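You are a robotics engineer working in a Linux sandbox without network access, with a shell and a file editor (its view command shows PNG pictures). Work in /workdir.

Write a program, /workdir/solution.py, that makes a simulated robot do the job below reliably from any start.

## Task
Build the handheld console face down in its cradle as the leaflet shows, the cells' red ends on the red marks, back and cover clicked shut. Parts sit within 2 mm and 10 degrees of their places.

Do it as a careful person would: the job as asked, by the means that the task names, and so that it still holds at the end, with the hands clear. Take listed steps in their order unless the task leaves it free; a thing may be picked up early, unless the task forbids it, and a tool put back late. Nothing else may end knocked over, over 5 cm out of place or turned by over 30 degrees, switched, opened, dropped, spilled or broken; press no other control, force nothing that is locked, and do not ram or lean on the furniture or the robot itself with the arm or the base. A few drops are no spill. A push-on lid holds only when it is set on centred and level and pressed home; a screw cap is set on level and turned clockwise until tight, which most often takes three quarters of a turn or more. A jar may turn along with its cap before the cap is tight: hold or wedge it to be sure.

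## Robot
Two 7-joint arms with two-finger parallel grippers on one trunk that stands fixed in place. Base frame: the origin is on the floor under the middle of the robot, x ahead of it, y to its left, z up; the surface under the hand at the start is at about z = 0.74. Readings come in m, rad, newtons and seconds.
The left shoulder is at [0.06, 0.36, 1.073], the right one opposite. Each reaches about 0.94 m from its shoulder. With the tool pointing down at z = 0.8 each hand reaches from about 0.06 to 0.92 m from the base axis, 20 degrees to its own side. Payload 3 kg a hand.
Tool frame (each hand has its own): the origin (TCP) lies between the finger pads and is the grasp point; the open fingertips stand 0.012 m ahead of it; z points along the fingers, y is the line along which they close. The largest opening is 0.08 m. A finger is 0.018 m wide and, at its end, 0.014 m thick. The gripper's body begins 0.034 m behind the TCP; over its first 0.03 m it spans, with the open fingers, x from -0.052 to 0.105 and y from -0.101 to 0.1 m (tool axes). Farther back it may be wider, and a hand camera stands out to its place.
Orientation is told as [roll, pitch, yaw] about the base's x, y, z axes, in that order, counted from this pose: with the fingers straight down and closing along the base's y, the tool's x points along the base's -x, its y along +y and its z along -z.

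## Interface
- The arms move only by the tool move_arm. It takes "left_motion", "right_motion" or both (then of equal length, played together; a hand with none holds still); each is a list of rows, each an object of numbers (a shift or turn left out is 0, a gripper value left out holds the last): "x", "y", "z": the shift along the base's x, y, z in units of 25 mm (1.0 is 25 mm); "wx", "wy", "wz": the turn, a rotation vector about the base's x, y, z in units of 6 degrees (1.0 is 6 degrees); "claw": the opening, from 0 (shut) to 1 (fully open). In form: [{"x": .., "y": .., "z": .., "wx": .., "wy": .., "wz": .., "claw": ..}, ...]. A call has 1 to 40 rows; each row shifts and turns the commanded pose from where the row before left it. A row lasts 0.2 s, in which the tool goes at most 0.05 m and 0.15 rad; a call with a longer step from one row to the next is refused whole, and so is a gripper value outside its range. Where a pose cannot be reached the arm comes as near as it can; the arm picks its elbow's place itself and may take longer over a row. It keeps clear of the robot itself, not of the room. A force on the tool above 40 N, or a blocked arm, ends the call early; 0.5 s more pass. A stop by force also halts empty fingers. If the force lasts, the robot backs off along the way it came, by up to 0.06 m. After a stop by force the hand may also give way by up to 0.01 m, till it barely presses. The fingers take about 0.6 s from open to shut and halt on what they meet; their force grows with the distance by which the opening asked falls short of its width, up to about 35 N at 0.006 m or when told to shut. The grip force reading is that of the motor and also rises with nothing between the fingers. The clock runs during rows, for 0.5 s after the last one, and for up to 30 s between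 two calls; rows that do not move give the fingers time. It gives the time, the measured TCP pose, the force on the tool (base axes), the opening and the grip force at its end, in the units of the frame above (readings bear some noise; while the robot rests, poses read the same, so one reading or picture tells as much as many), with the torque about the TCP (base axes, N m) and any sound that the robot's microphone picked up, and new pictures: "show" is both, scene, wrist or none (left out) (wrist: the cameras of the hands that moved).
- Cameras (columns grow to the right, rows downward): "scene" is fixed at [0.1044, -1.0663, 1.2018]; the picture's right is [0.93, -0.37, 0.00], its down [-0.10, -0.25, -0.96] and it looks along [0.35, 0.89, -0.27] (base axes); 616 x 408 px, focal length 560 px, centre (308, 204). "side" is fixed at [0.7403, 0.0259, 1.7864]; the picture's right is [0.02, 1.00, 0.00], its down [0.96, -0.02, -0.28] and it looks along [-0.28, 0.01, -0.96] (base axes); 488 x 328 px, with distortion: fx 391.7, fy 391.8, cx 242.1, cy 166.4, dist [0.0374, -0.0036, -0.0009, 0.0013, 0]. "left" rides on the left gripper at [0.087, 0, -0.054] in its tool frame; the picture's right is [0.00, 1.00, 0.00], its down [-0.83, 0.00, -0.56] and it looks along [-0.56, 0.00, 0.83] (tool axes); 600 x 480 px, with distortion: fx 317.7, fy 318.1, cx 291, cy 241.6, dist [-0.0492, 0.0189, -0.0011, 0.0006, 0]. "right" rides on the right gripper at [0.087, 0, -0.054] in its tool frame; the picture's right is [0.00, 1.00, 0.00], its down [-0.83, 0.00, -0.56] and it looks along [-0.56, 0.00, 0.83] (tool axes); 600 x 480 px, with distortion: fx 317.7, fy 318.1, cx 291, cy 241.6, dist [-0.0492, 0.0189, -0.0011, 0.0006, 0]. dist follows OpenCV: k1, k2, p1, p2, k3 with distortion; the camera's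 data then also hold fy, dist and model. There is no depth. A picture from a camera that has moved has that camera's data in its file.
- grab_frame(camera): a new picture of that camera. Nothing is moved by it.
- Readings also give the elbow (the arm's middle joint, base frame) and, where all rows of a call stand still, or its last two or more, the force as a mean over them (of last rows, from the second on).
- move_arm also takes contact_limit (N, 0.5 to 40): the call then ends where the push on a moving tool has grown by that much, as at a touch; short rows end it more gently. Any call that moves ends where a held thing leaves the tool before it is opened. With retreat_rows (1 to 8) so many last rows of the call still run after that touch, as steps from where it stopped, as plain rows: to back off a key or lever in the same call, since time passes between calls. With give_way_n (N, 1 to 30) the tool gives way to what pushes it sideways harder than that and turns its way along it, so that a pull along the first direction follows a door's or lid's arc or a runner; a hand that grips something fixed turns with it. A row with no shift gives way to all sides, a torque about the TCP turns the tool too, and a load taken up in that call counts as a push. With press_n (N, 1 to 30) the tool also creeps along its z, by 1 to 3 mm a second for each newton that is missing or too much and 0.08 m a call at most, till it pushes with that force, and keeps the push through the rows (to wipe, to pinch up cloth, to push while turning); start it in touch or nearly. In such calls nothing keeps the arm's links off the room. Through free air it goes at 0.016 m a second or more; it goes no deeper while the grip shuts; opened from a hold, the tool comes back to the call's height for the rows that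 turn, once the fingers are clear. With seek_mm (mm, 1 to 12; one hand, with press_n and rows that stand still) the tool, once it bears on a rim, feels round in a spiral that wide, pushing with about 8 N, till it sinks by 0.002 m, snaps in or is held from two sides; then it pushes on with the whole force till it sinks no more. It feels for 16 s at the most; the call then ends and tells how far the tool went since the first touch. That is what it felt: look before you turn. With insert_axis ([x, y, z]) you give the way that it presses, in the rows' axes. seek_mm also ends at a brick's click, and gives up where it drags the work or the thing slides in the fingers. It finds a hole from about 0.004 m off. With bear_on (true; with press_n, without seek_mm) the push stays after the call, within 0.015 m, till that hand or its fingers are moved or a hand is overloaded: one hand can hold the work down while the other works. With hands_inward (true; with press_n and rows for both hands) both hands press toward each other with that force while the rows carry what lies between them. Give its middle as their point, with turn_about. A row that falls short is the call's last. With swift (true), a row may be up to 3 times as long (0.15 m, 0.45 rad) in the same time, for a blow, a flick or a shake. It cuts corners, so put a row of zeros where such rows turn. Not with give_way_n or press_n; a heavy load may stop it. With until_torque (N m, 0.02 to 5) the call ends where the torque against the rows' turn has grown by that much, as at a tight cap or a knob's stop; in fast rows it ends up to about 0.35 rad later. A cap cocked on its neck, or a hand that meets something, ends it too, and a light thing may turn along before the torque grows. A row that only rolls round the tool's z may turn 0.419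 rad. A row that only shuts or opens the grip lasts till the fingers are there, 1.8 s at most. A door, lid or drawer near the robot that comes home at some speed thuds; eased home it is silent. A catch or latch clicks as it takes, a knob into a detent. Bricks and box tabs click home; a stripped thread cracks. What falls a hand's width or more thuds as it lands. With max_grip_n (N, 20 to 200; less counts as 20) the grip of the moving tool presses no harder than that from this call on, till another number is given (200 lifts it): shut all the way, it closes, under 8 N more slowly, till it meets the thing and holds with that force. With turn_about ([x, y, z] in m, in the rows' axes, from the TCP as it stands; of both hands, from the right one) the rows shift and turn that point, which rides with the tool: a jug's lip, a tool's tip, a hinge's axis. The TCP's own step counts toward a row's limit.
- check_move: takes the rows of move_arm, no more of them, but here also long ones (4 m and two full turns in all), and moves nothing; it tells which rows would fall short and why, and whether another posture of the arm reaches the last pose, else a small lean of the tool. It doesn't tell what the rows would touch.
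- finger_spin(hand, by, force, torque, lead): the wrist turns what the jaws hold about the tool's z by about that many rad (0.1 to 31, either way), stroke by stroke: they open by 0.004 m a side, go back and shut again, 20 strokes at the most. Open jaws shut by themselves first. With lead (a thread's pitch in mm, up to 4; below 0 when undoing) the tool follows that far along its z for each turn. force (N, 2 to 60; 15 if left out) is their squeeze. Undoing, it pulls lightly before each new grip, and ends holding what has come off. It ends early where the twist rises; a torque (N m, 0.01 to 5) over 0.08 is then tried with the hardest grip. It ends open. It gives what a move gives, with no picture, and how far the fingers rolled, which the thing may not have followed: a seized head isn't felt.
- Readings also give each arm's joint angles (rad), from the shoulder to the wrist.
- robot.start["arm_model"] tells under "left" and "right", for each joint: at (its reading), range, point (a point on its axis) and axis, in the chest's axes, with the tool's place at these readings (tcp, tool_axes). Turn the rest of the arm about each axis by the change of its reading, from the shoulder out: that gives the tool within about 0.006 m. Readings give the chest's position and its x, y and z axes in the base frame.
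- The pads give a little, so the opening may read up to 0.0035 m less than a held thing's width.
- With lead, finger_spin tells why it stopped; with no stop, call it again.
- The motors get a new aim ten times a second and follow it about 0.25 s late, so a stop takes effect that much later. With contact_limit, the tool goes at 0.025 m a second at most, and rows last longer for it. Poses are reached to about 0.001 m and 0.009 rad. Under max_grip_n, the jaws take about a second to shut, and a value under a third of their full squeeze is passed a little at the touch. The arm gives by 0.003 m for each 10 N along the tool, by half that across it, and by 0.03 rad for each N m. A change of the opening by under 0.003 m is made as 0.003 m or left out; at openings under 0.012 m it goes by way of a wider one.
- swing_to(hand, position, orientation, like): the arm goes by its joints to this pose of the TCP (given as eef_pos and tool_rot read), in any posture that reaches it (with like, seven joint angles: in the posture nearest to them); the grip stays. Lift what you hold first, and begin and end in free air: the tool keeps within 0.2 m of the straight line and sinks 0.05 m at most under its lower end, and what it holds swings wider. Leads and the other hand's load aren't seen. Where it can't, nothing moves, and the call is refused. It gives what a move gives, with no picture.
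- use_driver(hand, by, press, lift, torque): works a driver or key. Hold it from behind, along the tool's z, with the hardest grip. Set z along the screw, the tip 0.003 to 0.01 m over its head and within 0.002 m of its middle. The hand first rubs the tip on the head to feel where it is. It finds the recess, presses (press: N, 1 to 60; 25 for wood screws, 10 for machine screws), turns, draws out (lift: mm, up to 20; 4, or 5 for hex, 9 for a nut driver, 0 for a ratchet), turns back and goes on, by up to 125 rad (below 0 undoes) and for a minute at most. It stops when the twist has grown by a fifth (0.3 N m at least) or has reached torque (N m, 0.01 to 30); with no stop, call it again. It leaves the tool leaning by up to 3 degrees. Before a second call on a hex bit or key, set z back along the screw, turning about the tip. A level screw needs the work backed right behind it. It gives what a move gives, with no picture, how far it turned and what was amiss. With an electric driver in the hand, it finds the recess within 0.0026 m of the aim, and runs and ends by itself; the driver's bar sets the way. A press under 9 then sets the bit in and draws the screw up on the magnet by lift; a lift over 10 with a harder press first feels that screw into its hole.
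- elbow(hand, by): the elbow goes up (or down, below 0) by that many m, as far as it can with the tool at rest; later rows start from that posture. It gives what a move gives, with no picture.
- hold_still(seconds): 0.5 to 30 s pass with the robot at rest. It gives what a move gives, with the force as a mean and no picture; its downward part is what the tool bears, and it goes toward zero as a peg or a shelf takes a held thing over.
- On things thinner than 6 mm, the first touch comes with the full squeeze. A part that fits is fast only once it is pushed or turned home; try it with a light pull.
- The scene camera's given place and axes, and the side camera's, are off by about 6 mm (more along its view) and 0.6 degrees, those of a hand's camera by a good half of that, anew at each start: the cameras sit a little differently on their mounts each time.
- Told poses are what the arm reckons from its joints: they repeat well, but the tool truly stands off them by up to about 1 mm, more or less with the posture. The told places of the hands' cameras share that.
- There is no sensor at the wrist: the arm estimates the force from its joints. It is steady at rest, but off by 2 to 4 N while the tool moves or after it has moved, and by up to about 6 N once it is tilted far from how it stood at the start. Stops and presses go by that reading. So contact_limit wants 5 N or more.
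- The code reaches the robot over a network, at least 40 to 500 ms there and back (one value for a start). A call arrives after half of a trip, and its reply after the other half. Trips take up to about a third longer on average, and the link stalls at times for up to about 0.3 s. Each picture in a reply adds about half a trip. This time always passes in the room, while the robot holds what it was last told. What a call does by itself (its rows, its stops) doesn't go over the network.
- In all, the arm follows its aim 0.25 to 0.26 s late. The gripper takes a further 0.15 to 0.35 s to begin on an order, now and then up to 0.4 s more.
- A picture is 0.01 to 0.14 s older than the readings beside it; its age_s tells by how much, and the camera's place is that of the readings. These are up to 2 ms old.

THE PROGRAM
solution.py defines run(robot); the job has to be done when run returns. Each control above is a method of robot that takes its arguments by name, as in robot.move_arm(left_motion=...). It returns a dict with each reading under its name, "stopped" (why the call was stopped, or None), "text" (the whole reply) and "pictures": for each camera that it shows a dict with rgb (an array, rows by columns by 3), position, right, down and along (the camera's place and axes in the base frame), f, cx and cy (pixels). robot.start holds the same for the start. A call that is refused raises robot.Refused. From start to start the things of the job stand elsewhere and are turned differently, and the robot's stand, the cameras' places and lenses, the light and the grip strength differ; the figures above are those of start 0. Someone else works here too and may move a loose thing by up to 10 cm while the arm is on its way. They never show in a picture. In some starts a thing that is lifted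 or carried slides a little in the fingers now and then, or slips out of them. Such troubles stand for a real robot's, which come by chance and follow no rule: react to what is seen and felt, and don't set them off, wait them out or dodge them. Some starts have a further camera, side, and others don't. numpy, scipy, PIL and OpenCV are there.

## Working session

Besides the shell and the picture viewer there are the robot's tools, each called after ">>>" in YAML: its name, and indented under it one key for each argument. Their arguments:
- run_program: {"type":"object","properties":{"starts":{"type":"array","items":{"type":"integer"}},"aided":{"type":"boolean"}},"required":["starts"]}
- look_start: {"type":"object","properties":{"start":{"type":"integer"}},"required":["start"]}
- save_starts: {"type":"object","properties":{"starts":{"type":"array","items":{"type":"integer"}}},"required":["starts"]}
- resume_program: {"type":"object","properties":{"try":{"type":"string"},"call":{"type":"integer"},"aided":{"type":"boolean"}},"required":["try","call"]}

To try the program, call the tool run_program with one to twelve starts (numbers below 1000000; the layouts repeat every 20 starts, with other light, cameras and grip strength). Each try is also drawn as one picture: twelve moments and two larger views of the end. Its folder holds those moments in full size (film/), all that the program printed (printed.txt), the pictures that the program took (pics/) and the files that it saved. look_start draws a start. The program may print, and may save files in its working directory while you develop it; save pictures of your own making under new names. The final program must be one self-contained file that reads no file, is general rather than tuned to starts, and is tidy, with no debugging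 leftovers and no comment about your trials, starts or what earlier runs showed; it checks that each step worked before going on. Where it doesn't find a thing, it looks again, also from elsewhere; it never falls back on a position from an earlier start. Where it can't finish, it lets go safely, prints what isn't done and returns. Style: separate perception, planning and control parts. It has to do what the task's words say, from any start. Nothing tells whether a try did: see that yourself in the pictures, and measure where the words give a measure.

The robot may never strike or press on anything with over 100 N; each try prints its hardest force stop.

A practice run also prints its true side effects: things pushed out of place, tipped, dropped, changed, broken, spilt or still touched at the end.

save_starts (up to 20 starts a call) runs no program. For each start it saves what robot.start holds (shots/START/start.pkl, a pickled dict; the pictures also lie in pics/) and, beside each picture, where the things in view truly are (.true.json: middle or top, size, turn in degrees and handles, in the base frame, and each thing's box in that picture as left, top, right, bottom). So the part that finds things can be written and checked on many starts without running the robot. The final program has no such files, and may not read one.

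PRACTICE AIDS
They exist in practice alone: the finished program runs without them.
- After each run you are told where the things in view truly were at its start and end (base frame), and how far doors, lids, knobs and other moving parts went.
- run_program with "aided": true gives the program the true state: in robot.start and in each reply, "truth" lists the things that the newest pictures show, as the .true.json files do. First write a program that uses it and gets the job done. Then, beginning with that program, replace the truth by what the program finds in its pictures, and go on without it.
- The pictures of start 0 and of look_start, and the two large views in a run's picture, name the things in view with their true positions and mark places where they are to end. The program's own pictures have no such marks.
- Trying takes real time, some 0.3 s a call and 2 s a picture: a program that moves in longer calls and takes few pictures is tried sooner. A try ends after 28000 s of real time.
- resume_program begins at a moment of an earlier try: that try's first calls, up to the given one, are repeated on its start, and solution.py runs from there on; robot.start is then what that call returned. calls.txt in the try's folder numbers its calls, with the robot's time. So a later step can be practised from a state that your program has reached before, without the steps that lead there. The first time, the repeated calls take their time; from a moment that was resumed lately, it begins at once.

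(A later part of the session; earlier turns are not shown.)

```bash
cd /workdir; cat src/f_plan.py
```

```text
from e_find import *

# ======================================================================
# Planning: reach, room, routes, viewpoints and grasps.
# ======================================================================

SHOULDER = dict(left=np.array([60.0, 360, 1073]), right=np.array([60.0, -360, 1073]))
MIDDLE_SWING = dict(left=-45.0, right=45.0)
NO_LOAD = np.empty((0, 3))


def bearing(side, hand):
    """The yaw at which the wrist would be in the middle of its range."""
    x, y, _ = hand[:3, 3] - SHOULDER[side]
    return np.degrees(np.arctan2(y, x)) + MIDDLE_SWING[side]


def swing(side, hand):
    """How far the wrist is turned from the middle of its range."""
    return wrap(yaw_of(hand @ DOWN) - bearing(side, hand))


def wrist_of(hand):
    return carry(hand, (0, 0, -207))


def slack(side, hand):
    """The length of arm that is left over with the hand at this pose."""
    wrist = wrist_of(hand) - SHOULDER[side]
    along = wrist @ hand[:3, 2]
    return 708 - np.hypot(np.linalg.norm(wrist - along * hand[:3, 2]) - 88, along)


def in_reach(side, hand):
    return slack(side, hand) > 0 and abs(swing(side, hand)) < 150


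def poses_between(side, start, end, step=40.0):
    """Poses on the straight way from start to end, turning the way round that the wrist allows."""
    yaws = [bearing(side, pose) + swing(side, pose) for pose in (start, end)]
    leans = [twist_between(np.eye(4), pose @ DOWN @ turn(EZ, -yaw)) for pose, yaw in zip((start, end), yaws)]
    change = leans[1] - leans[0]
    count = int(max(np.linalg.norm(change[:3]) / step,
                    (abs(yaws[1] - yaws[0]) + np.degrees(np.linalg.norm(change[3:]))) / (0.2 * step))) + 1
    return [nudged(np.eye(4), leans[0] + t * change) @ turn(EZ, yaws[0] + t * (yaws[1] - yaws[0])) @ DOWN
            for t in np.arange(1, count + 1) / count]


class Relief:
    """The height of whatever stands highest at each place of a square, with the solids grown by a margin."""

    def __init__(self, solids, middle, half, cell, margin, headroom):
        self.corner, self.cell = np.array(middle[:2]) - half, cell
        self.heights = np.zeros((int(2 * half / cell) + 1,) * 2)
        for solid in solids:
            extent = abs(solid.pose[:2, :3]) @ (solid.half + margin)
            low, high = (np.clip(self.index(solid.pose[:2, 3] + s * extent) + (s > 0), 0, len(self.heights)) for s in SIDES)
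            if (high > low).all():
                places = np.stack(np.mgrid[low[0]:high[0], low[1]:high[1], 0:1], -1)[:, :, 0] * cell + (*self.corner, 0)
                enter, leave = solid.pierce(places, EZ, margin)
                patch = self.heights[low[0]:high[0], low[1]:high[1]]
                np.maximum(patch, np.where(enter < leave, leave - margin + headroom, 0), out=patch)

    def index(self, places):
        return np.rint((places - self.corner) / self.cell).astype(int)

    def room(self, points):
        """By how much the points could sink together before one meets something."""
        i, j = np.clip(self.index(points[:, :2]), 0, len(self.heights) - 1).T
        return (points[:, 2] - self.heights[i, j]).min()


@lru_cache(maxsize=None)
def hand_skin(inner, outer):
    """Points on the fingertips, and on the rest of the hand."""
    return (np.concatenate([s.skin(2) for s in fingertips(inner, outer)]),
            np.concatenate([s.skin(7) for s in shanks(outer)] + [s.skin(14) for s in PALM[:-2]]
                           + [s.skin(40) for s in PALM[-2:]]))


class Site:
    """The things on the bench, coarse all over and fine round one place, for trying the hand in."""

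    def __init__(self, solids, middle=(0, 0), margin=1.0):
        self.solids, self.middle, self.margin = solids, middle, margin
        self.coarse = Relief(solids, (600, 0), 750, 3, 8, 2.5)

    @cached_property
    def fine(self):
        return Relief(self.solids, self.middle, 100, 0.5, self.margin, 0.6)

    def room(self, hand, inner, outer):
        """By how much the hand could sink while its fingers go from one opening to the other."""
        tips, rest = hand_skin(inner, outer)
        return min(self.fine.room(carry(hand, tips)), self.coarse.room(carry(hand, rest)))

    def headroom(self, hand, opening=FULL_OPENING, load=NO_LOAD):
        """By how much the travelling hand, with the points of its load, clears everything."""
        tips, rest = hand_skin(opening, opening)
        return self.coarse.room(carry(hand, np.concatenate([tips[::5], rest, load])))

    def route(self, side, start, end, opening=FULL_OPENING, load=NO_LOAD):
        """Poses that lead from start to end: up as little as need be, across, and down."""
        detours = [[], [hand_pose((min(start[0, 3], end[0, 3]) - 120, (start[1, 3] + end[1, 3]) / 2, 0))]]
        low, high = sorted((start[2, 3], end[2, 3]))
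        for rise, detour in sorted(product(range(0, 300, 10), detours), key=lambda o: o[0] + 60 * len(o[1])):
            heights = [max(pose[2, 3], low + rise) for pose in (start, end)]
            heights[1:1] = [max(heights)] * len(detour)
            stops = [shifted(pose, (z - pose[2, 3]) * EZ) for pose, z in zip([start, *detour, end], heights)]
            way = (pose for a, b in zip(stops, stops[1:]) for pose in [a] + poses_between(side, a, b, 20))
            if all(self.headroom(pose, opening, load) > 6 for pose in way):
                break
        return stops + [end]

    def in_sight(self, target, eye):
        return not any(s.hides(target, eye) for s in self.solids if s.distance(target) > 8)


def looking(target, distance, yaw, pitch):
    """The hand's pose that has the target in the middle of its camera's picture."""
    hand = hand_pose((0, 0, 0), yaw, pitch)
    return shifted(hand, target - carry(hand @ LENS, (0, 0, distance)))


def viewpoints(side, site, hand, target, distance, count, spread=0.0):
    """Hand poses that show the target: first from above, then from sides as unlike as little turning allows."""
    options, chosen = [], []
    for yaw, pitch in product(range(0, 360, 20), (34, 22, 8, -8, -22)):
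        for farther in (0, 25, 60):
            pose = looking(target, distance + farther, yaw, pitch)
            if in_reach(side, pose) and site.headroom(pose) > 5 and site.in_sight(target, carry(pose, LENS[:3, 3])):
                cramp = max(0, 350 - np.linalg.norm((wrist_of(pose) - SHOULDER[side])[:2]))
                options.append((pose, 0.4 * farther + 30 * (pitch < -10) + 0.2 * cramp))
                break

    def axis(pose):
        return (pose @ LENS)[:3, 2]

    def unlike(pose):
        return min(np.degrees(np.arccos(min(1.0, axis(pose) @ axis(c)))) + spread * gap_between(pose, c)[1] for c in chosen)

    def worth(pose, fault):
        effort = abs(swing(side, pose) - swing(side, (chosen or [hand])[-1]))
        if not chosen:
            return -np.degrees(np.arccos(min(1.0, -axis(pose)[2]))) - 0.08 * effort - fault
        return unlike(pose) - 0.12 * effort - fault

    while options and len(chosen) < count:
        chosen.append(max(options, key=lambda option: worth(*option))[0])
        options = [(pose, fault) for pose, fault in options if unlike(pose) > 11]
    return chosen


Transfer = namedtuple('Transfer', 'seats side hold grasp opening goal drop')
SEATING_PITCHES = (0, -5, 5, -10, 10, -15, 15, -22, 22, -30, 30)


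def released(hold):
    """The opening that lets go of a part."""
    return max(hold.width + 3.6, 13.0)


def release_room(site, hand, hold):
    """By how much the hand could sink while it lets go; the fingers may overshoot their opening."""
    return site.room(hand, hold.width, released(hold) + 4) - 0.5


def grasp_at(hold, angle, pitch, spot, slide=0.0):
    """The hand's pose in the part's axes, at the least bite on a spot of the faces, which slides across the pad."""
    back = np.array([np.sin(np.radians(pitch)), np.cos(np.radians(pitch))]) + 1e-9
    border = min((hold.half * np.sign(back) - spot) / back)
    return (hold.base @ turn(EZ, angle) @ hand_pose((spot[0], 0, spot[1]), 0, pitch)
            @ frame((slide, 0, hold.bite - border - TIP)))


def set_on(part, pose, place):
    """The pose shifted so that the part stands just over the place."""
    return shifted(pose, place - np.r_[carry(pose, part.middle)[:2], carry(pose, part.skin)[:, 2].min() - 0.4])


def strain(side, hand):
    """A cost that grows as the arm nears the end of its reach or its wrist's range."""
    return max(0, 30 - slack(side, hand)) / 30 + max(0, abs(swing(side, hand)) - 120) / 30


class Planner:
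    """Plans how a part gets from where it lies into its seat, or to a better place to be taken from."""

    def __init__(self, bench, part, pose, side, boxes, margin):
        self.bench, self.part, self.pose, self.side = bench, part, pose, side
        self.solids = bench.fixed() + boxes
        self.around = Site(self.solids, pose[:3, 3], margin)
        self.with_part = Site(part.shape.placed(pose), pose[:3, 3])
        self.seat = bench.shell @ part.seat

    @cached_property
    def seat_grasps(self):
        """(cost, side, hold, grasp, room) of the grasps with which the part can be let go over its seat."""
        site, found = Site(self.bench.fixed(), self.seat[:3, 3]), []
        for hold in (hold for hold in self.part.holds[:2] if hold.from_above):
            for angle, pitch, slide in product(hold.angles, SEATING_PITCHES, hold.slides):
                grasp = grasp_at(hold, angle, pitch, (slide, 0))
                sides = [side for side in SHOULDER if in_reach(side, self.seat @ grasp)]
                if sides:
                    room = release_room(site, self.seat @ grasp, hold)
                    cost = max(0, -room) + 0.22 * abs(pitch) + 0.03 * abs(slide) - 0.2 * np.clip(room, 0, hold.extra)
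                    found += [(cost + strain(side, self.seat @ grasp), side, hold, grasp, room) for side in sides]
        return sorted(found, key=lambda f: f[0])

    def take(self, pose, hold, grasp, spare):
        """The grasp, made deeper by up to the spare length, and the opening to approach with; or None."""
        def room(deeper, opening):
            hand = pose @ grasp @ frame(deeper * EZ)
            skin = carry(inverse(hand) @ pose, self.part.skin)
            if any(tip.distance(skin).min() < 0.4 for tip in fingertips(hold.width + 2, opening)):
                return -np.inf
            return min(self.around.room(hand, hold.width, opening), self.with_part.room(hand, opening, opening))

        for opening in (min(FULL_OPENING, hold.width + 9), hold.width + 4):
            if room(0, opening) >= -hold.graze:
                deeper = np.clip(min(spare, room(0, opening)), 0, hold.extra)
                return grasp @ frame(deeper * EZ * (room(deeper, opening) > -0.01)), opening
        return None

    def transfers(self, places, leeway):
        """The ways to go on with the part, the best first."""
        upright = tilt_of(self.pose) < 5
        if upright:
            yield from islice(self.seatings(leeway), 6)
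        for place in places():
            yield from islice(self.restagings(place), 4)
        if upright:
            yield from islice(self.seatings(15), 12)

    def seatings(self, leeway):
        """Transfers straight into the seat that cost at most the leeway more than the best grasp, the best first."""
        options = []
        for cost, side, hold, grasp, room in self.seat_grasps:
            if cost < self.seat_grasps[0][0] + leeway and len(options) < 1500:
                for way in self.part.ways:
                    hand = self.pose @ way @ grasp
                    if hand[2, 2] < -0.8 and in_reach(side, hand):
                        effort = 0.003 * abs(swing(side, hand) - swing(side, self.seat @ grasp)) + 0.3 * (side != self.side)
                        options.append((cost + effort + strain(side, hand) + 0.03 * tilt_of(hand @ DOWN), side, hold, grasp, room, way))
        for _, side, hold, grasp, room, way in sorted(options, key=lambda o: o[0]):
            taken = self.take(self.pose @ way, hold, grasp, room)
            if taken:
                yield Transfer(True, side, hold, way @ taken[0], taken[1], self.part.seat @ inverse(way), max(0, -room))

    def restagings(self, place):
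        """Transfers that set the part down at the place as nearly upright as can be, the best first."""
        site, options = Site(self.solids, place), []
        puts = (-30, -24, -18, -12, -6, 0, 6, 12, 18, 24, 30, 36, 42, 47)
        ups = np.array([hand_pose((0, 0, 0), 0, put)[2, :3] for put in puts])
        for hold in self.part.holds:
            spots = [k * hold.half * (hold.half == hold.half.max()) for k in (0, -0.6, 0.6, -1, 1)[:5 if hold.half.max() > 8 else 1]]
            for angle, pitch in product(hold.angles, range(-180, 180, 6)):
                axes = hold.base @ hand_pose((0, 0, 0), angle, pitch)
                lean, roll = tilt_of(self.pose @ axes @ DOWN), abs(self.pose[2] @ axes[:, 1])
                if lean < 50 and roll < 0.6:
                    up = ups @ axes[:3, :3].T
                    lie = np.degrees(np.arccos(np.clip((up @ self.part.ways[:, :3, 2].T).max(1), -1, 1)))
                    costs = (0.1 * lie + 0.3 * (up @ (self.part.middle - self.part.shape.hull).T).max(1)
                             + 0.02 * (lean + np.abs(puts)) + 4 * roll)
                    options += [(costs[k] + 0.06 * abs(slide) + 0.1 * abs(spot).sum(), puts[k], hold, (angle, pitch, spot, slide))
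                                for k, spot, slide in product(np.argsort(costs)[:3], spots, (0, -3, 3, -6, 6))]
        for _, put, hold, manner in sorted(options, key=lambda o: o[0]):
            grasp = grasp_at(hold, *manner)
            sides = [side for side in sorted(SHOULDER, key=lambda s: s != self.side) if in_reach(side, self.pose @ grasp)]
            if sides and self.take(self.pose, hold, grasp, 0):
                for side in sorted(sides, key=lambda s: strain(s, self.pose @ grasp)):
                    transfer = self.set_down(site, side, hold, grasp, put, place)
                    if transfer:
                        yield transfer

    def rescues(self, place):
        """Transfers that take the part by whatever the fingers can reach of it, and set it down as it is at the place."""
        options, middle = [], carry(self.pose, self.part.middle)
        for hold in self.part.nips:
            spots = [k * hold.half * (hold.half == hold.half.max()) for k in (0, -0.5, 0.5, -1, 1)[:5 if hold.half.max() > 8 else 1]]
            for angle, pitch in product(hold.angles, range(-180, 180, 12)):
                axes = self.pose @ hold.base @ hand_pose((0, 0, 0), angle, pitch)
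                lean, roll = tilt_of(axes @ DOWN), abs(axes[2, 1])
                for spot, slide in product(spots, (0, -4, 4, -7, 7)) if lean < 46 and roll < 0.6 else ():
                    grasp = grasp_at(hold, angle, pitch, spot, slide)
                    lever = np.linalg.norm((carry(self.pose @ hold.base @ turn(EZ, angle), (spot[0], 0, spot[1])) - middle)[:2])
                    options.append((0.02 * lean + 2 * roll + 0.1 * abs(slide) + 0.05 * lever + 2 / (1 + hold.width), hold, grasp))
        goal = set_on(self.part, self.pose, place)
        for _, hold, grasp in sorted(options, key=lambda o: o[0]):
            sides = [side for side in SHOULDER if in_reach(side, self.pose @ grasp) and in_reach(side, goal @ grasp)]
            taken = sides and self.take(self.pose, hold, grasp, hold.extra)
            if taken:
                side = min(sides, key=lambda s: strain(s, self.pose @ grasp) + 0.3 * (s != self.side))
                yield Transfer(False, side, hold, *taken, inverse(self.bench.shell) @ goal, 0)

    def set_down(self, site, side, hold, grasp, pitch, place):
        """The transfer that ends with the hand at this pitch and the part on the place, turned as for its seat; or None."""
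        def goal_at(yaw):
            return set_on(self.part, hand_pose((0, 0, 0), yaw, pitch) @ inverse(grasp), place)

        def awkwardness(goal):
            turned = min(abs(wrap(yaw_of(goal @ way) - yaw_of(self.seat))) for way in self.part.ways[:4])
            return strain(side, goal @ grasp) + 0.003 * (turned + abs(swing(side, goal @ grasp) - swing(side, self.pose @ grasp)))

        for goal in sorted((g for g in map(goal_at, range(0, 360, 15)) if in_reach(side, g @ grasp)), key=awkwardness):
            room = site.room(goal @ grasp, hold.width, released(hold))
            if room > -1.0 - hold.graze and site.fine.room(carry(goal, self.part.skin)) > -1:
                deeper, opening = self.take(self.pose, hold, grasp, room)
                return Transfer(False, side, hold, deeper, opening, inverse(self.bench.shell) @ goal, max(0, -room))
        return None


def pressing(bench, part, sides):
    """The side and pose of a shut hand on the middle of the seated part that has room to sink, and that room."""
    seat = bench.shell @ part.seat
    site, top = Site(bench.fixed(), seat[:3, 3], 1.5), carry(seat, (part.crown + TIP) * EZ)
    hands = [hand_pose(top, yaw_of(seat) + yaw) for yaw in range(0, 360, 180 if part.lodges else 15)]

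    def cost(side, hand, room):
        return strain(side, hand) + 0.002 * abs(swing(side, hand)) + 0.3 * (side != sides[0]) - min(2, room)

    return min(((side, hand, site.room(hand, 0, 0)) for side in sides for hand in hands), key=lambda option: cost(*option))


def free_places(bench, sides, near):
    """Places on the board that the arms reach well, those with the most room and nearest to a point first."""
    solids = bench.boxes + bench.console_screens() + bench.placed([LEAFLET])
    places = carry(bench.cradle, [(x, y, BOARD) for x in range(-150, 80, 10) for y in range(-300, 301, 10)])
    room = np.min([solid.distance(places + 3 * EZ) for solid in solids], 0)
    far = np.max([np.linalg.norm((places - SHOULDER[side])[:, :2], axis=1) for side in sides], 0)
    way = sum(np.linalg.norm(places - point, axis=1) for point in (bench.cradle[:3, 3], near))
    worth = np.minimum(room, 70) - np.maximum(far - 700, 0) - 0.02 * way
    chosen = []
    for place in places[np.argsort(-worth)[:400]]:
        if all(np.linalg.norm(place - other) > 45 for other in chosen):
            chosen.append(place)
    return chosen[:4]
```

```bash
cd /workdir; cat src/g_control.py src/h_scout.py
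```

```text
from f_plan import *

# ======================================================================
# Control: the arms.
# ======================================================================


class Setback(Exception):
    """A step did not go as planned; it may be tried again."""


class DeadEnd(Exception):
    """The job cannot go on."""


def rows_through(start, poses):
    twists = (twist_between(a, b) for a, b in zip([start] + poses, poses))
    return [dict(zip(('x', 'y', 'z', 'wx', 'wy', 'wz'), np.r_[t[:3] / 25, np.degrees(t[3:]) / 6].tolist())) for t in twists]


class Arm:
    """One arm with its gripper and camera. `aim` is where its last order should bring the hand."""

    def __init__(self, robot, side):
        self.robot, self.side = robot, side
        self.offset, self.mount, self.mat_colour, self.clicks = np.zeros(3), LENS, None, 0
        self.read(robot.start)
        self.aim, self.easy_posture = self.pose, self.joints
        self.random = np.random.default_rng(0)

    def order(self, control, **arguments):
        try:
            self.read(control(**arguments))
        except self.robot.Refused as refusal:
            self.aim = self.pose
            raise Setback(str(refusal)) from refusal

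    def read(self, reply):
        self.reply = reply
        axes = Rotation.from_euler('xyz', reply[self.side + '_tool_rot']).as_matrix()
        self.pose = frame(1000 * np.array(reply[self.side + '_eef_pos']) + self.offset, axes) @ DOWN
        self.opening = 1000 * reply[self.side + '_gripper_width']
        self.force, self.joints = np.array(reply[self.side + '_force']), list(reply[self.side + '_joint angles'])
        self.clicks += any(word in str(reply.get('heard')) for word in ('snap', 'click'))
        heard(self, reply)  #dev

    def correct(self, by):
        """Adds a shift to all readings of the hand's place."""
        self.offset, self.pose, self.aim = self.offset + by, shifted(self.pose, by), shifted(self.aim, by)

    def view(self):
        """A picture from where the hand stands."""
        if self.side not in self.reply['pictures']:
            self.play([{}], look=True)
        picture = self.reply['pictures'][self.side]
        axes = Rotation.from_matrix(np.array([picture['right'], picture['down'], picture['along']]).T).as_matrix()
        return View(picture, frame(self.pose[:3, 3], axes @ LENS[:3, :3].T), self.opening, self.mount, self.mat_colour)

    def play(self, rows, look=False, **options):
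        """Runs the rows, and tells whether they ran to their end."""
        for first in range(0, len(rows), 40):
            show = 'wrist' if look and first + 40 >= len(rows) else 'none'
            self.order(self.robot.move_arm, **{self.side + '_motion': rows[first:first + 40]}, show=show, **options)
            if self.reply['stopped']:
                self.aim = self.pose
                return False
        return True

    def path(self, targets, step):
        poses = [self.aim]
        for target in targets:
            if max(gap_between(poses[-1], target)) > 0.01:
                poses += poses_between(self.side, poses[-1], target, step)
        return poses[1:]

    def can_follow(self, targets):
        """Whether the arm could go through the targets without falling short."""
        step = 60
        while len(self.path(targets, step)) > 40:
            step *= 1.3
        rows = rows_through(self.aim, self.path(targets, step))
        return 'fall short' not in self.robot.check_move(**{self.side + '_motion': rows})['text']

    def move(self, *targets, step=40.0, opening=None, rest=1, look=False, gain=0.5, **options):
        """Goes through the targets in straight lines, at step mm a row; tells whether it arrived."""
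        rows = rows_through(self.aim, self.path(targets, step)) + [{} for _ in range(rest)] or [{}]
        if opening is not None:
            rows[0]['claw'] = min(1.0, opening / FULL_OPENING)
        self.aim = targets[-1]
        if not self.play(rows, look, **options):
            return False
        distance, angle = gap_between(self.aim, self.pose)
        arrived = distance < 4 and angle < 2
        self.aim = nudged(self.aim, (gain if arrived else 1.0) * twist_between(self.aim, self.pose))
        if not arrived: log('   SHORT', self.side, self.pose[:3, 3], tw(targets[-1], self.pose), round(swing(self.side, targets[-1])), self.reply[self.side + '_joint angles'])  #dev
        return arrived

    def has_lost(self, width):
        """Whether a thing of this width is gone from between the fingers."""
        return 'left the tool' in (self.reply['stopped'] or '') or self.opening < width - 4.5

    def is_wound_up(self):
        """Whether the upper arm has rolled so far that it nears its stop."""
        return abs(self.joints[2]) > 1.6

    def unwind(self, pose):
        """Swings to a pose in free air, in the posture that the arm began in."""
        log('   UNWIND', self.joints)  #dev
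        self.order(self.robot.swing_to, hand=self.side, position=((pose[:3, 3] - self.offset) / 1000).tolist(),
                   orientation=Rotation.from_matrix((pose @ DOWN)[:3, :3]).as_euler('xyz').tolist(), like=self.easy_posture)
        self.aim = self.pose
        log('   to', self.joints, tw(pose, self.pose))  #dev

    def rise(self, by, step=8.0, **options):
        return self.move(shifted(self.aim, by * EZ), step=step, **options)

    def bear_down(self, by):
        """Orders the hand deeper into what it rests on, which the arm's give turns into a push; gives that push."""
        self.aim = shifted(self.aim, -by * EZ)
        self.play([{'z': -by / 3 / 25}] * 3 + [{}] * 2)
        return self.force[2]

    def settle(self, target, point, slop):
        """Lands on the target again and again, till a point of the hand is within the slop (across, up) of its place."""
        for count in range(14):
            miss = carry(self.pose, point) - carry(target, point)
            if max(np.hypot(*miss[:2]) / slop[0], abs(miss[2]) / slop[1]) < 1 + max(0, count - 6) / 8:
                break
            dither = np.r_[0, 0, 0, np.radians(self.random.uniform(-0.25, 0.25, 2)), 0]
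            if not self.move(shifted(target, 2 * EZ), nudged(target, dither), gain=max(0.3, 1 / (count + 2))):
                raise Setback('the hand was stopped')
        log('   settle', count, miss, tw(target, self.pose)[3:])  #dev

    def grip(self, opening, look=False, **options):
        return self.play([{'claw': min(1.0, opening / FULL_OPENING)}, {}, {}], look, **options)

    def let_go(self, opening):
        """Opens the fingers and rises; fingers that have come to rest round something else are freed of that first."""
        self.grip(opening)
        if self.opening > opening + 1.5:
            self.grip(self.opening + 5)
        self.rise(20)


class Crew:
    """Both arms at the bench. One works while the other is parked."""

    def __init__(self, robot, table_height):
        self.arms = {side: Arm(robot, side) for side in SHOULDER}
        self.arm = self.arms['left']
        self.bench = Bench(level(640, 0, table_height - TABLE))

    def use(self, side):
        if side != self.arm.side:
            self.park()
            self.arm = self.arms[side]
        return self.arm

    def sides(self):
        """The working arm's side, then the other's."""
        return sorted(self.arms, key=lambda side: side != self.arm.side)

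    def persist(self, step, tries, goal):
        """Repeats a step till it tells that it is done. After a setback the hand rises clear."""
        reason = 'it did not come right'
        for _ in range(tries):
            try:
                if step():
                    return
            except Setback as setback:
                log('  SETBACK', setback)  #dev
                reason = setback
                self.arm.rise(20)
        raise DeadEnd(f'could not {goal}: {reason}')

    def park(self):
        pose = hand_pose((400, 1.4 * SHOULDER[self.arm.side][1], self.bench.cradle[2, 3] + 240))
        self.travel(pose)
        if self.arm.is_wound_up():
            self.arm.unwind(pose)

    def stand_clear(self):
        try:
            self.park()
        except Setback as setback:
            print(f'The {self.arm.side} hand is not parked: {setback}.')

    def site(self, solids=()):
        return Site(self.bench.fixed() + self.bench.boxes + list(solids))

    def route(self, start, end, opening=FULL_OPENING, load=NO_LOAD, solids=()):
        """The way between two poses; a long one stays above anything that may have been put on the board."""
        far = np.linalg.norm((start - end)[:2, 3]) > 80 or gap_between(start, end)[1] > 15
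        site = self.site(list(solids) + self.bench.placed([box(1500, 1500, (TABLE, 16))]) * bool(far))
        return site.route(self.arm.side, start, end, opening, load)

    def travel(self, pose, solids=(), look=False):
        self.arm.move(*self.route(self.arm.aim, pose, solids=solids), opening=FULL_OPENING, look=look)
        if self.arm.reply['stopped']:
            raise Setback('the hand met something on its way')

    def go(self, pose, solids=(), look=False):
        """Takes the empty hand to a pose, or as near as it comes; the solids are further things in its way."""
        if self.arm.is_wound_up():
            self.park()
        self.travel(pose, solids, look)

    def view_from(self, pose, solids=()):
        self.go(pose, solids, look=True)
        return self.arm.view()

    def viewpoints(self, target, distance, count, spread=0.0):
        """Poses that show the target, for the working arm if it has good ones, or else for the other."""
        site = self.site()
        options = {side: viewpoints(side, site, arm.aim, target, distance, count, spread) for side, arm in self.arms.items()}

        def worth(side):
            poses = options[side]
            return len(poses) and len(poses) - 3 * (poses[0] @ LENS)[2, 2] + 0.3 * (side == self.arm.side)

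        return options[self.use(max(options, key=worth)).side]
from g_control import *

# ======================================================================
# Control: looking round the bench.
# ======================================================================


def apart(a, b):
    return np.linalg.norm((a - b)[:2])


class Scout:
    """Takes the cameras where they are needed, and keeps the bench's picture up to date."""

    def __init__(self, crew):
        self.crew, self.bench = crew, crew.bench
        self.overview, self.emptied = [], []

    def get_bearings(self):
        """Finds the front shell in its cradle, gauges both cameras on it, and looks over the bench."""
        height = self.bench.cradle[2, 3]
        for side, x, y in (('right', 620, 0), ('left', 620, 120), ('right', 620, -160), ('left', 520, 0)):
            self.crew.use(side)
            likeness, shell = spot_shell(self.crew.view_from(looking(np.array([x, y, height]), 400, 0, 12)), height)
            if likeness > 0.5:
                self.bench.cradle = self.bench.shell = shell
                self.bench.cradle = self.bench.shell = self.gauge('right')
                error = (self.gauge('left') - self.bench.cradle)[:3, 3]
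                log('left off by', error)  #dev
                self.crew.arm.correct(-error)
                self.survey()
                return True
        raise Setback('the front shell was not found')

    def gauge(self, side):
        """Measures how an arm's camera is mounted, and gives the shell's pose as that arm reckons it."""
        arm = self.crew.use(side)
        for distance in (175, 195, 160):
            poses = viewpoints(side, self.crew.site(), arm.aim, carry(self.bench.cradle, 5 * EZ), distance, 6, 0.4)
            views = [self.crew.view_from(pose) for pose in poses]
            shell, arm.mount, support = shell_and_mount(views, self.bench.cradle, LENS)
            if support > 0.3:
                arm.mat_colour = mat_colour(views[0], shell)
                error = self.feel_board(self.clear_place([side])) - BOARD - shell[2, 3]
                log(side, 'shell', shell[:3, 3], round(yaw_of(shell), 2), 'support %.2f' % support, 'touch-vision %.2f' % error, tw(LENS, arm.mount))  #dev
                shell, arm.mount = calibrate(views, FRONT_SHELL, shifted(shell, error * EZ), shifted(arm.mount, -error * EZ),
                                             (3, 3, 2, 2), 0.01)
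                log('   then', shell[:3, 3], tw(LENS, arm.mount))  #dev
                return shell
        raise Setback('the front shell could not be measured')

    def feel_board(self, place):
        """The height of the board at a place, felt with shut fingertips."""
        arm = self.crew.arm
        hand = hand_pose(place + TIP * EZ)
        hand = hand @ turn(EZ, swing(arm.side, hand) / 2)
        self.crew.go(shifted(hand, 12 * EZ))
        arm.move(shifted(hand, 4 * EZ), step=4, opening=0, rest=3)
        free = arm.force[2]
        arm.move(shifted(hand, -1 * EZ), step=0.7, gain=0)
        pressed = any(arm.bear_down(2) > free + 4 for _ in range(3))
        height = arm.pose[2, 3] - TIP
        log('   touch', round(height, 2), round(free, 1), arm.force)  #dev
        arm.move(shifted(hand, 15 * EZ), step=8)
        if not pressed:
            raise Setback('the board was not felt')
        return height

    def look_down(self, place, distance, screens=()):
        """A picture of a place from above, or None if no arm can take one."""
        for pose in self.crew.viewpoints(place, distance, 1):
            view = self.crew.view_from(pose)
            self.bench.note(view, screens)
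            return view
        return None

    def is_clear(self, place, room, screens=()):
        return self.look_down(place, 190, screens) and all(solid.distance(place + 3 * EZ) > room for solid in self.bench.boxes)

    def clear_place(self, sides):
        """A place on the board with nothing round it."""
        side = self.crew.arm.side
        for room in (40, 40, 35, 30, 25, 25):
            place = free_places(self.bench, sides, self.bench.cradle[:3, 3])[0]
            if self.is_clear(place, room):
                self.crew.use(side)
                return place
        raise Setback('the board has no free place')

    def survey(self):
        """Looks over the whole bench from above."""
        self.overview, self.emptied = [], []
        for side in self.crew.sides():
            arm = self.crew.use(side)
            for x, y in ((-130, 100), (60, 100), (60, 300), (-130, 300)):
                target = carry(self.bench.cradle, (x, y * np.sign(SHOULDER[side][1]), BOARD))
                for pose in viewpoints(side, self.crew.site(), arm.aim, target, 290, 1):
                    self.overview.append(self.crew.view_from(pose))
                    self.bench.note(self.overview[-1])
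        keep('survey', views=self.overview)  #dev

    def leads(self, part):
        """The places where the last survey showed something like the part, the likeliest first."""
        places = []
        for spot in sorted(sum((self.bench.spots(view, part) for view in self.overview), []), key=lambda s: s.doubt):
            if spot.doubt < 1.5 and all(apart(spot.middle, place) > 20 for place in places + self.emptied):
                places.append(spot.middle)
        return places[:4]

    def find(self, part, likely_places, expected):
        """The part's pose. It is sought at its likely places first, then ever more closely all over the bench."""
        for count, least in ((3, 0.45), (5, 0.4), (6, 0.28)):
            mistaken = []
            for number, place in enumerate(likely_places + self.leads(part)):
                sighting = self.examine(part, place, None if number else expected, count, mistaken)
                if sighting and sighting.support + 0.1 * sighting.worth > least:
                    return self.bench.rested(part, sighting.pose)
            self.survey()
        raise DeadEnd(f'the {part.name} was not found')

    def home_in(self, part, place, screens, mistaken):
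        """A picture from over what looks most like the part near a place, and its spot in it; or None."""
        for _ in range(3):
            top = self.look_down(place, 160 + part.shape.radius)
            spots = [spot for spot in (self.bench.spots(top, part, screens) if top else [])
                     if spot.doubt < 1.3 and all(apart(spot.middle, other) > 12 for other in mistaken)]
            if not spots:
                log('  nothing at', place - self.bench.cradle[:3, 3]); keep('nothing', part=part.name, views=[top] if top else [])  #dev
                return None
            spot = min(spots, key=lambda s: s.doubt + apart(s.middle, place) / 200)
            step, place = apart(spot.middle, place), spot.middle
            if step < 25:
                break
        return top, spot

    def examine(self, part, place, expected, count, mistaken):
        """The best sighting, from so many sides, of what looks most like the part near a place; or None."""
        radius, screens = part.shape.radius, self.bench.screens_for(part, place)
        found = self.home_in(part, place, screens, mistaken)
        if not found:
            return None
        top, spot = found
        place, arm = spot.middle, self.crew.arm
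        mistaken.append(place)
        poses = self.crew.viewpoints(place, 110 + radius, count)
        views, outlines = ([top], [spot.outline]) if self.crew.arm is arm else ([], [])
        for pose in poses[len(views):]:
            view = self.crew.view_from(pose)
            near = [spot for spot in self.bench.spots(view, part, screens) if apart(spot.middle, place) < 12 + radius / 2]
            if near:
                views.append(view)
                outlines.append(min(near, key=lambda s: apart(s.middle, place)).outline)
        if len(views) < 2:
            log('  lost from sight at', place - self.bench.cradle[:3, 3])  #dev
            return None
        sighting = locate(views, outlines, part, place, self.bench.blockers(place, radius), expected)[0]
        self.bench.note(top, part.shape.placed(sighting.pose))
        log('  seen', self.crew.arm.side, carry(inverse(self.bench.shell), sighting.pose[:3, 3]).round(1), 'tilt %.0f doubt %.2f sup %.2f worth %.2f n%d' % (tilt_of(sighting.pose), spot.doubt, sighting.support, sighting.worth, len(views)), off_truth(part, sighting.pose)); keep('seen', part=part.name, views=views, pose=sighting.pose, outlines=outlines, place=place, expected=expected)  #dev
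        return sighting

    def close_pair(self, hand, solids=()):
        """Two pictures taken with the hand turned as at this pose, the second from just over it."""
        site, side = self.crew.site(solids), self.crew.arm.side

        def lifted(pose):
            return shifted(pose, max(0, 4 - site.headroom(pose)) * EZ)

        near = lifted(hand)
        options = [lifted(near @ frame(step)) for step in ((-55, 0, -15), (-30, 0, -40), (0, 0, -60), (20, 0, -30))]
        far = next((pose for pose in options if in_reach(side, pose) and gap_between(pose, near)[0] < 90), near)
        return [self.crew.view_from(far, solids), self.crew.view_from(near, solids)]

    def look_at_seat(self, part):
        """The pose of the part if it shows in or just over its seat, or else None."""
        seat = self.bench.shell @ part.seat
        poses = self.crew.viewpoints(carry(seat, part.size[2] * EZ), 115 + part.shape.radius, 3)
        views = [self.crew.view_from(pose, part.shape.placed(shifted(seat, 15 * EZ))) for pose in poses]
        self.bench.follow_shell(views, part.shape.placed(seat))
        seat = self.bench.shell @ part.seat
        pose, support = pose_near(views, part, seat, self.bench.blockers(seat[:3, 3], part.shape.radius))
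        keep('check', part=part.name, views=views, pose=pose, shell=self.bench.shell); error = inverse(seat) @ pose  #dev
        log('  CHECK', (carry(error, part.middle) - part.middle).round(2), tw(np.eye(4), error)[3:].round(1), '%.2f' % support, off_truth(part, seat))  #dev
        return pose if support > 0.3 else None
```

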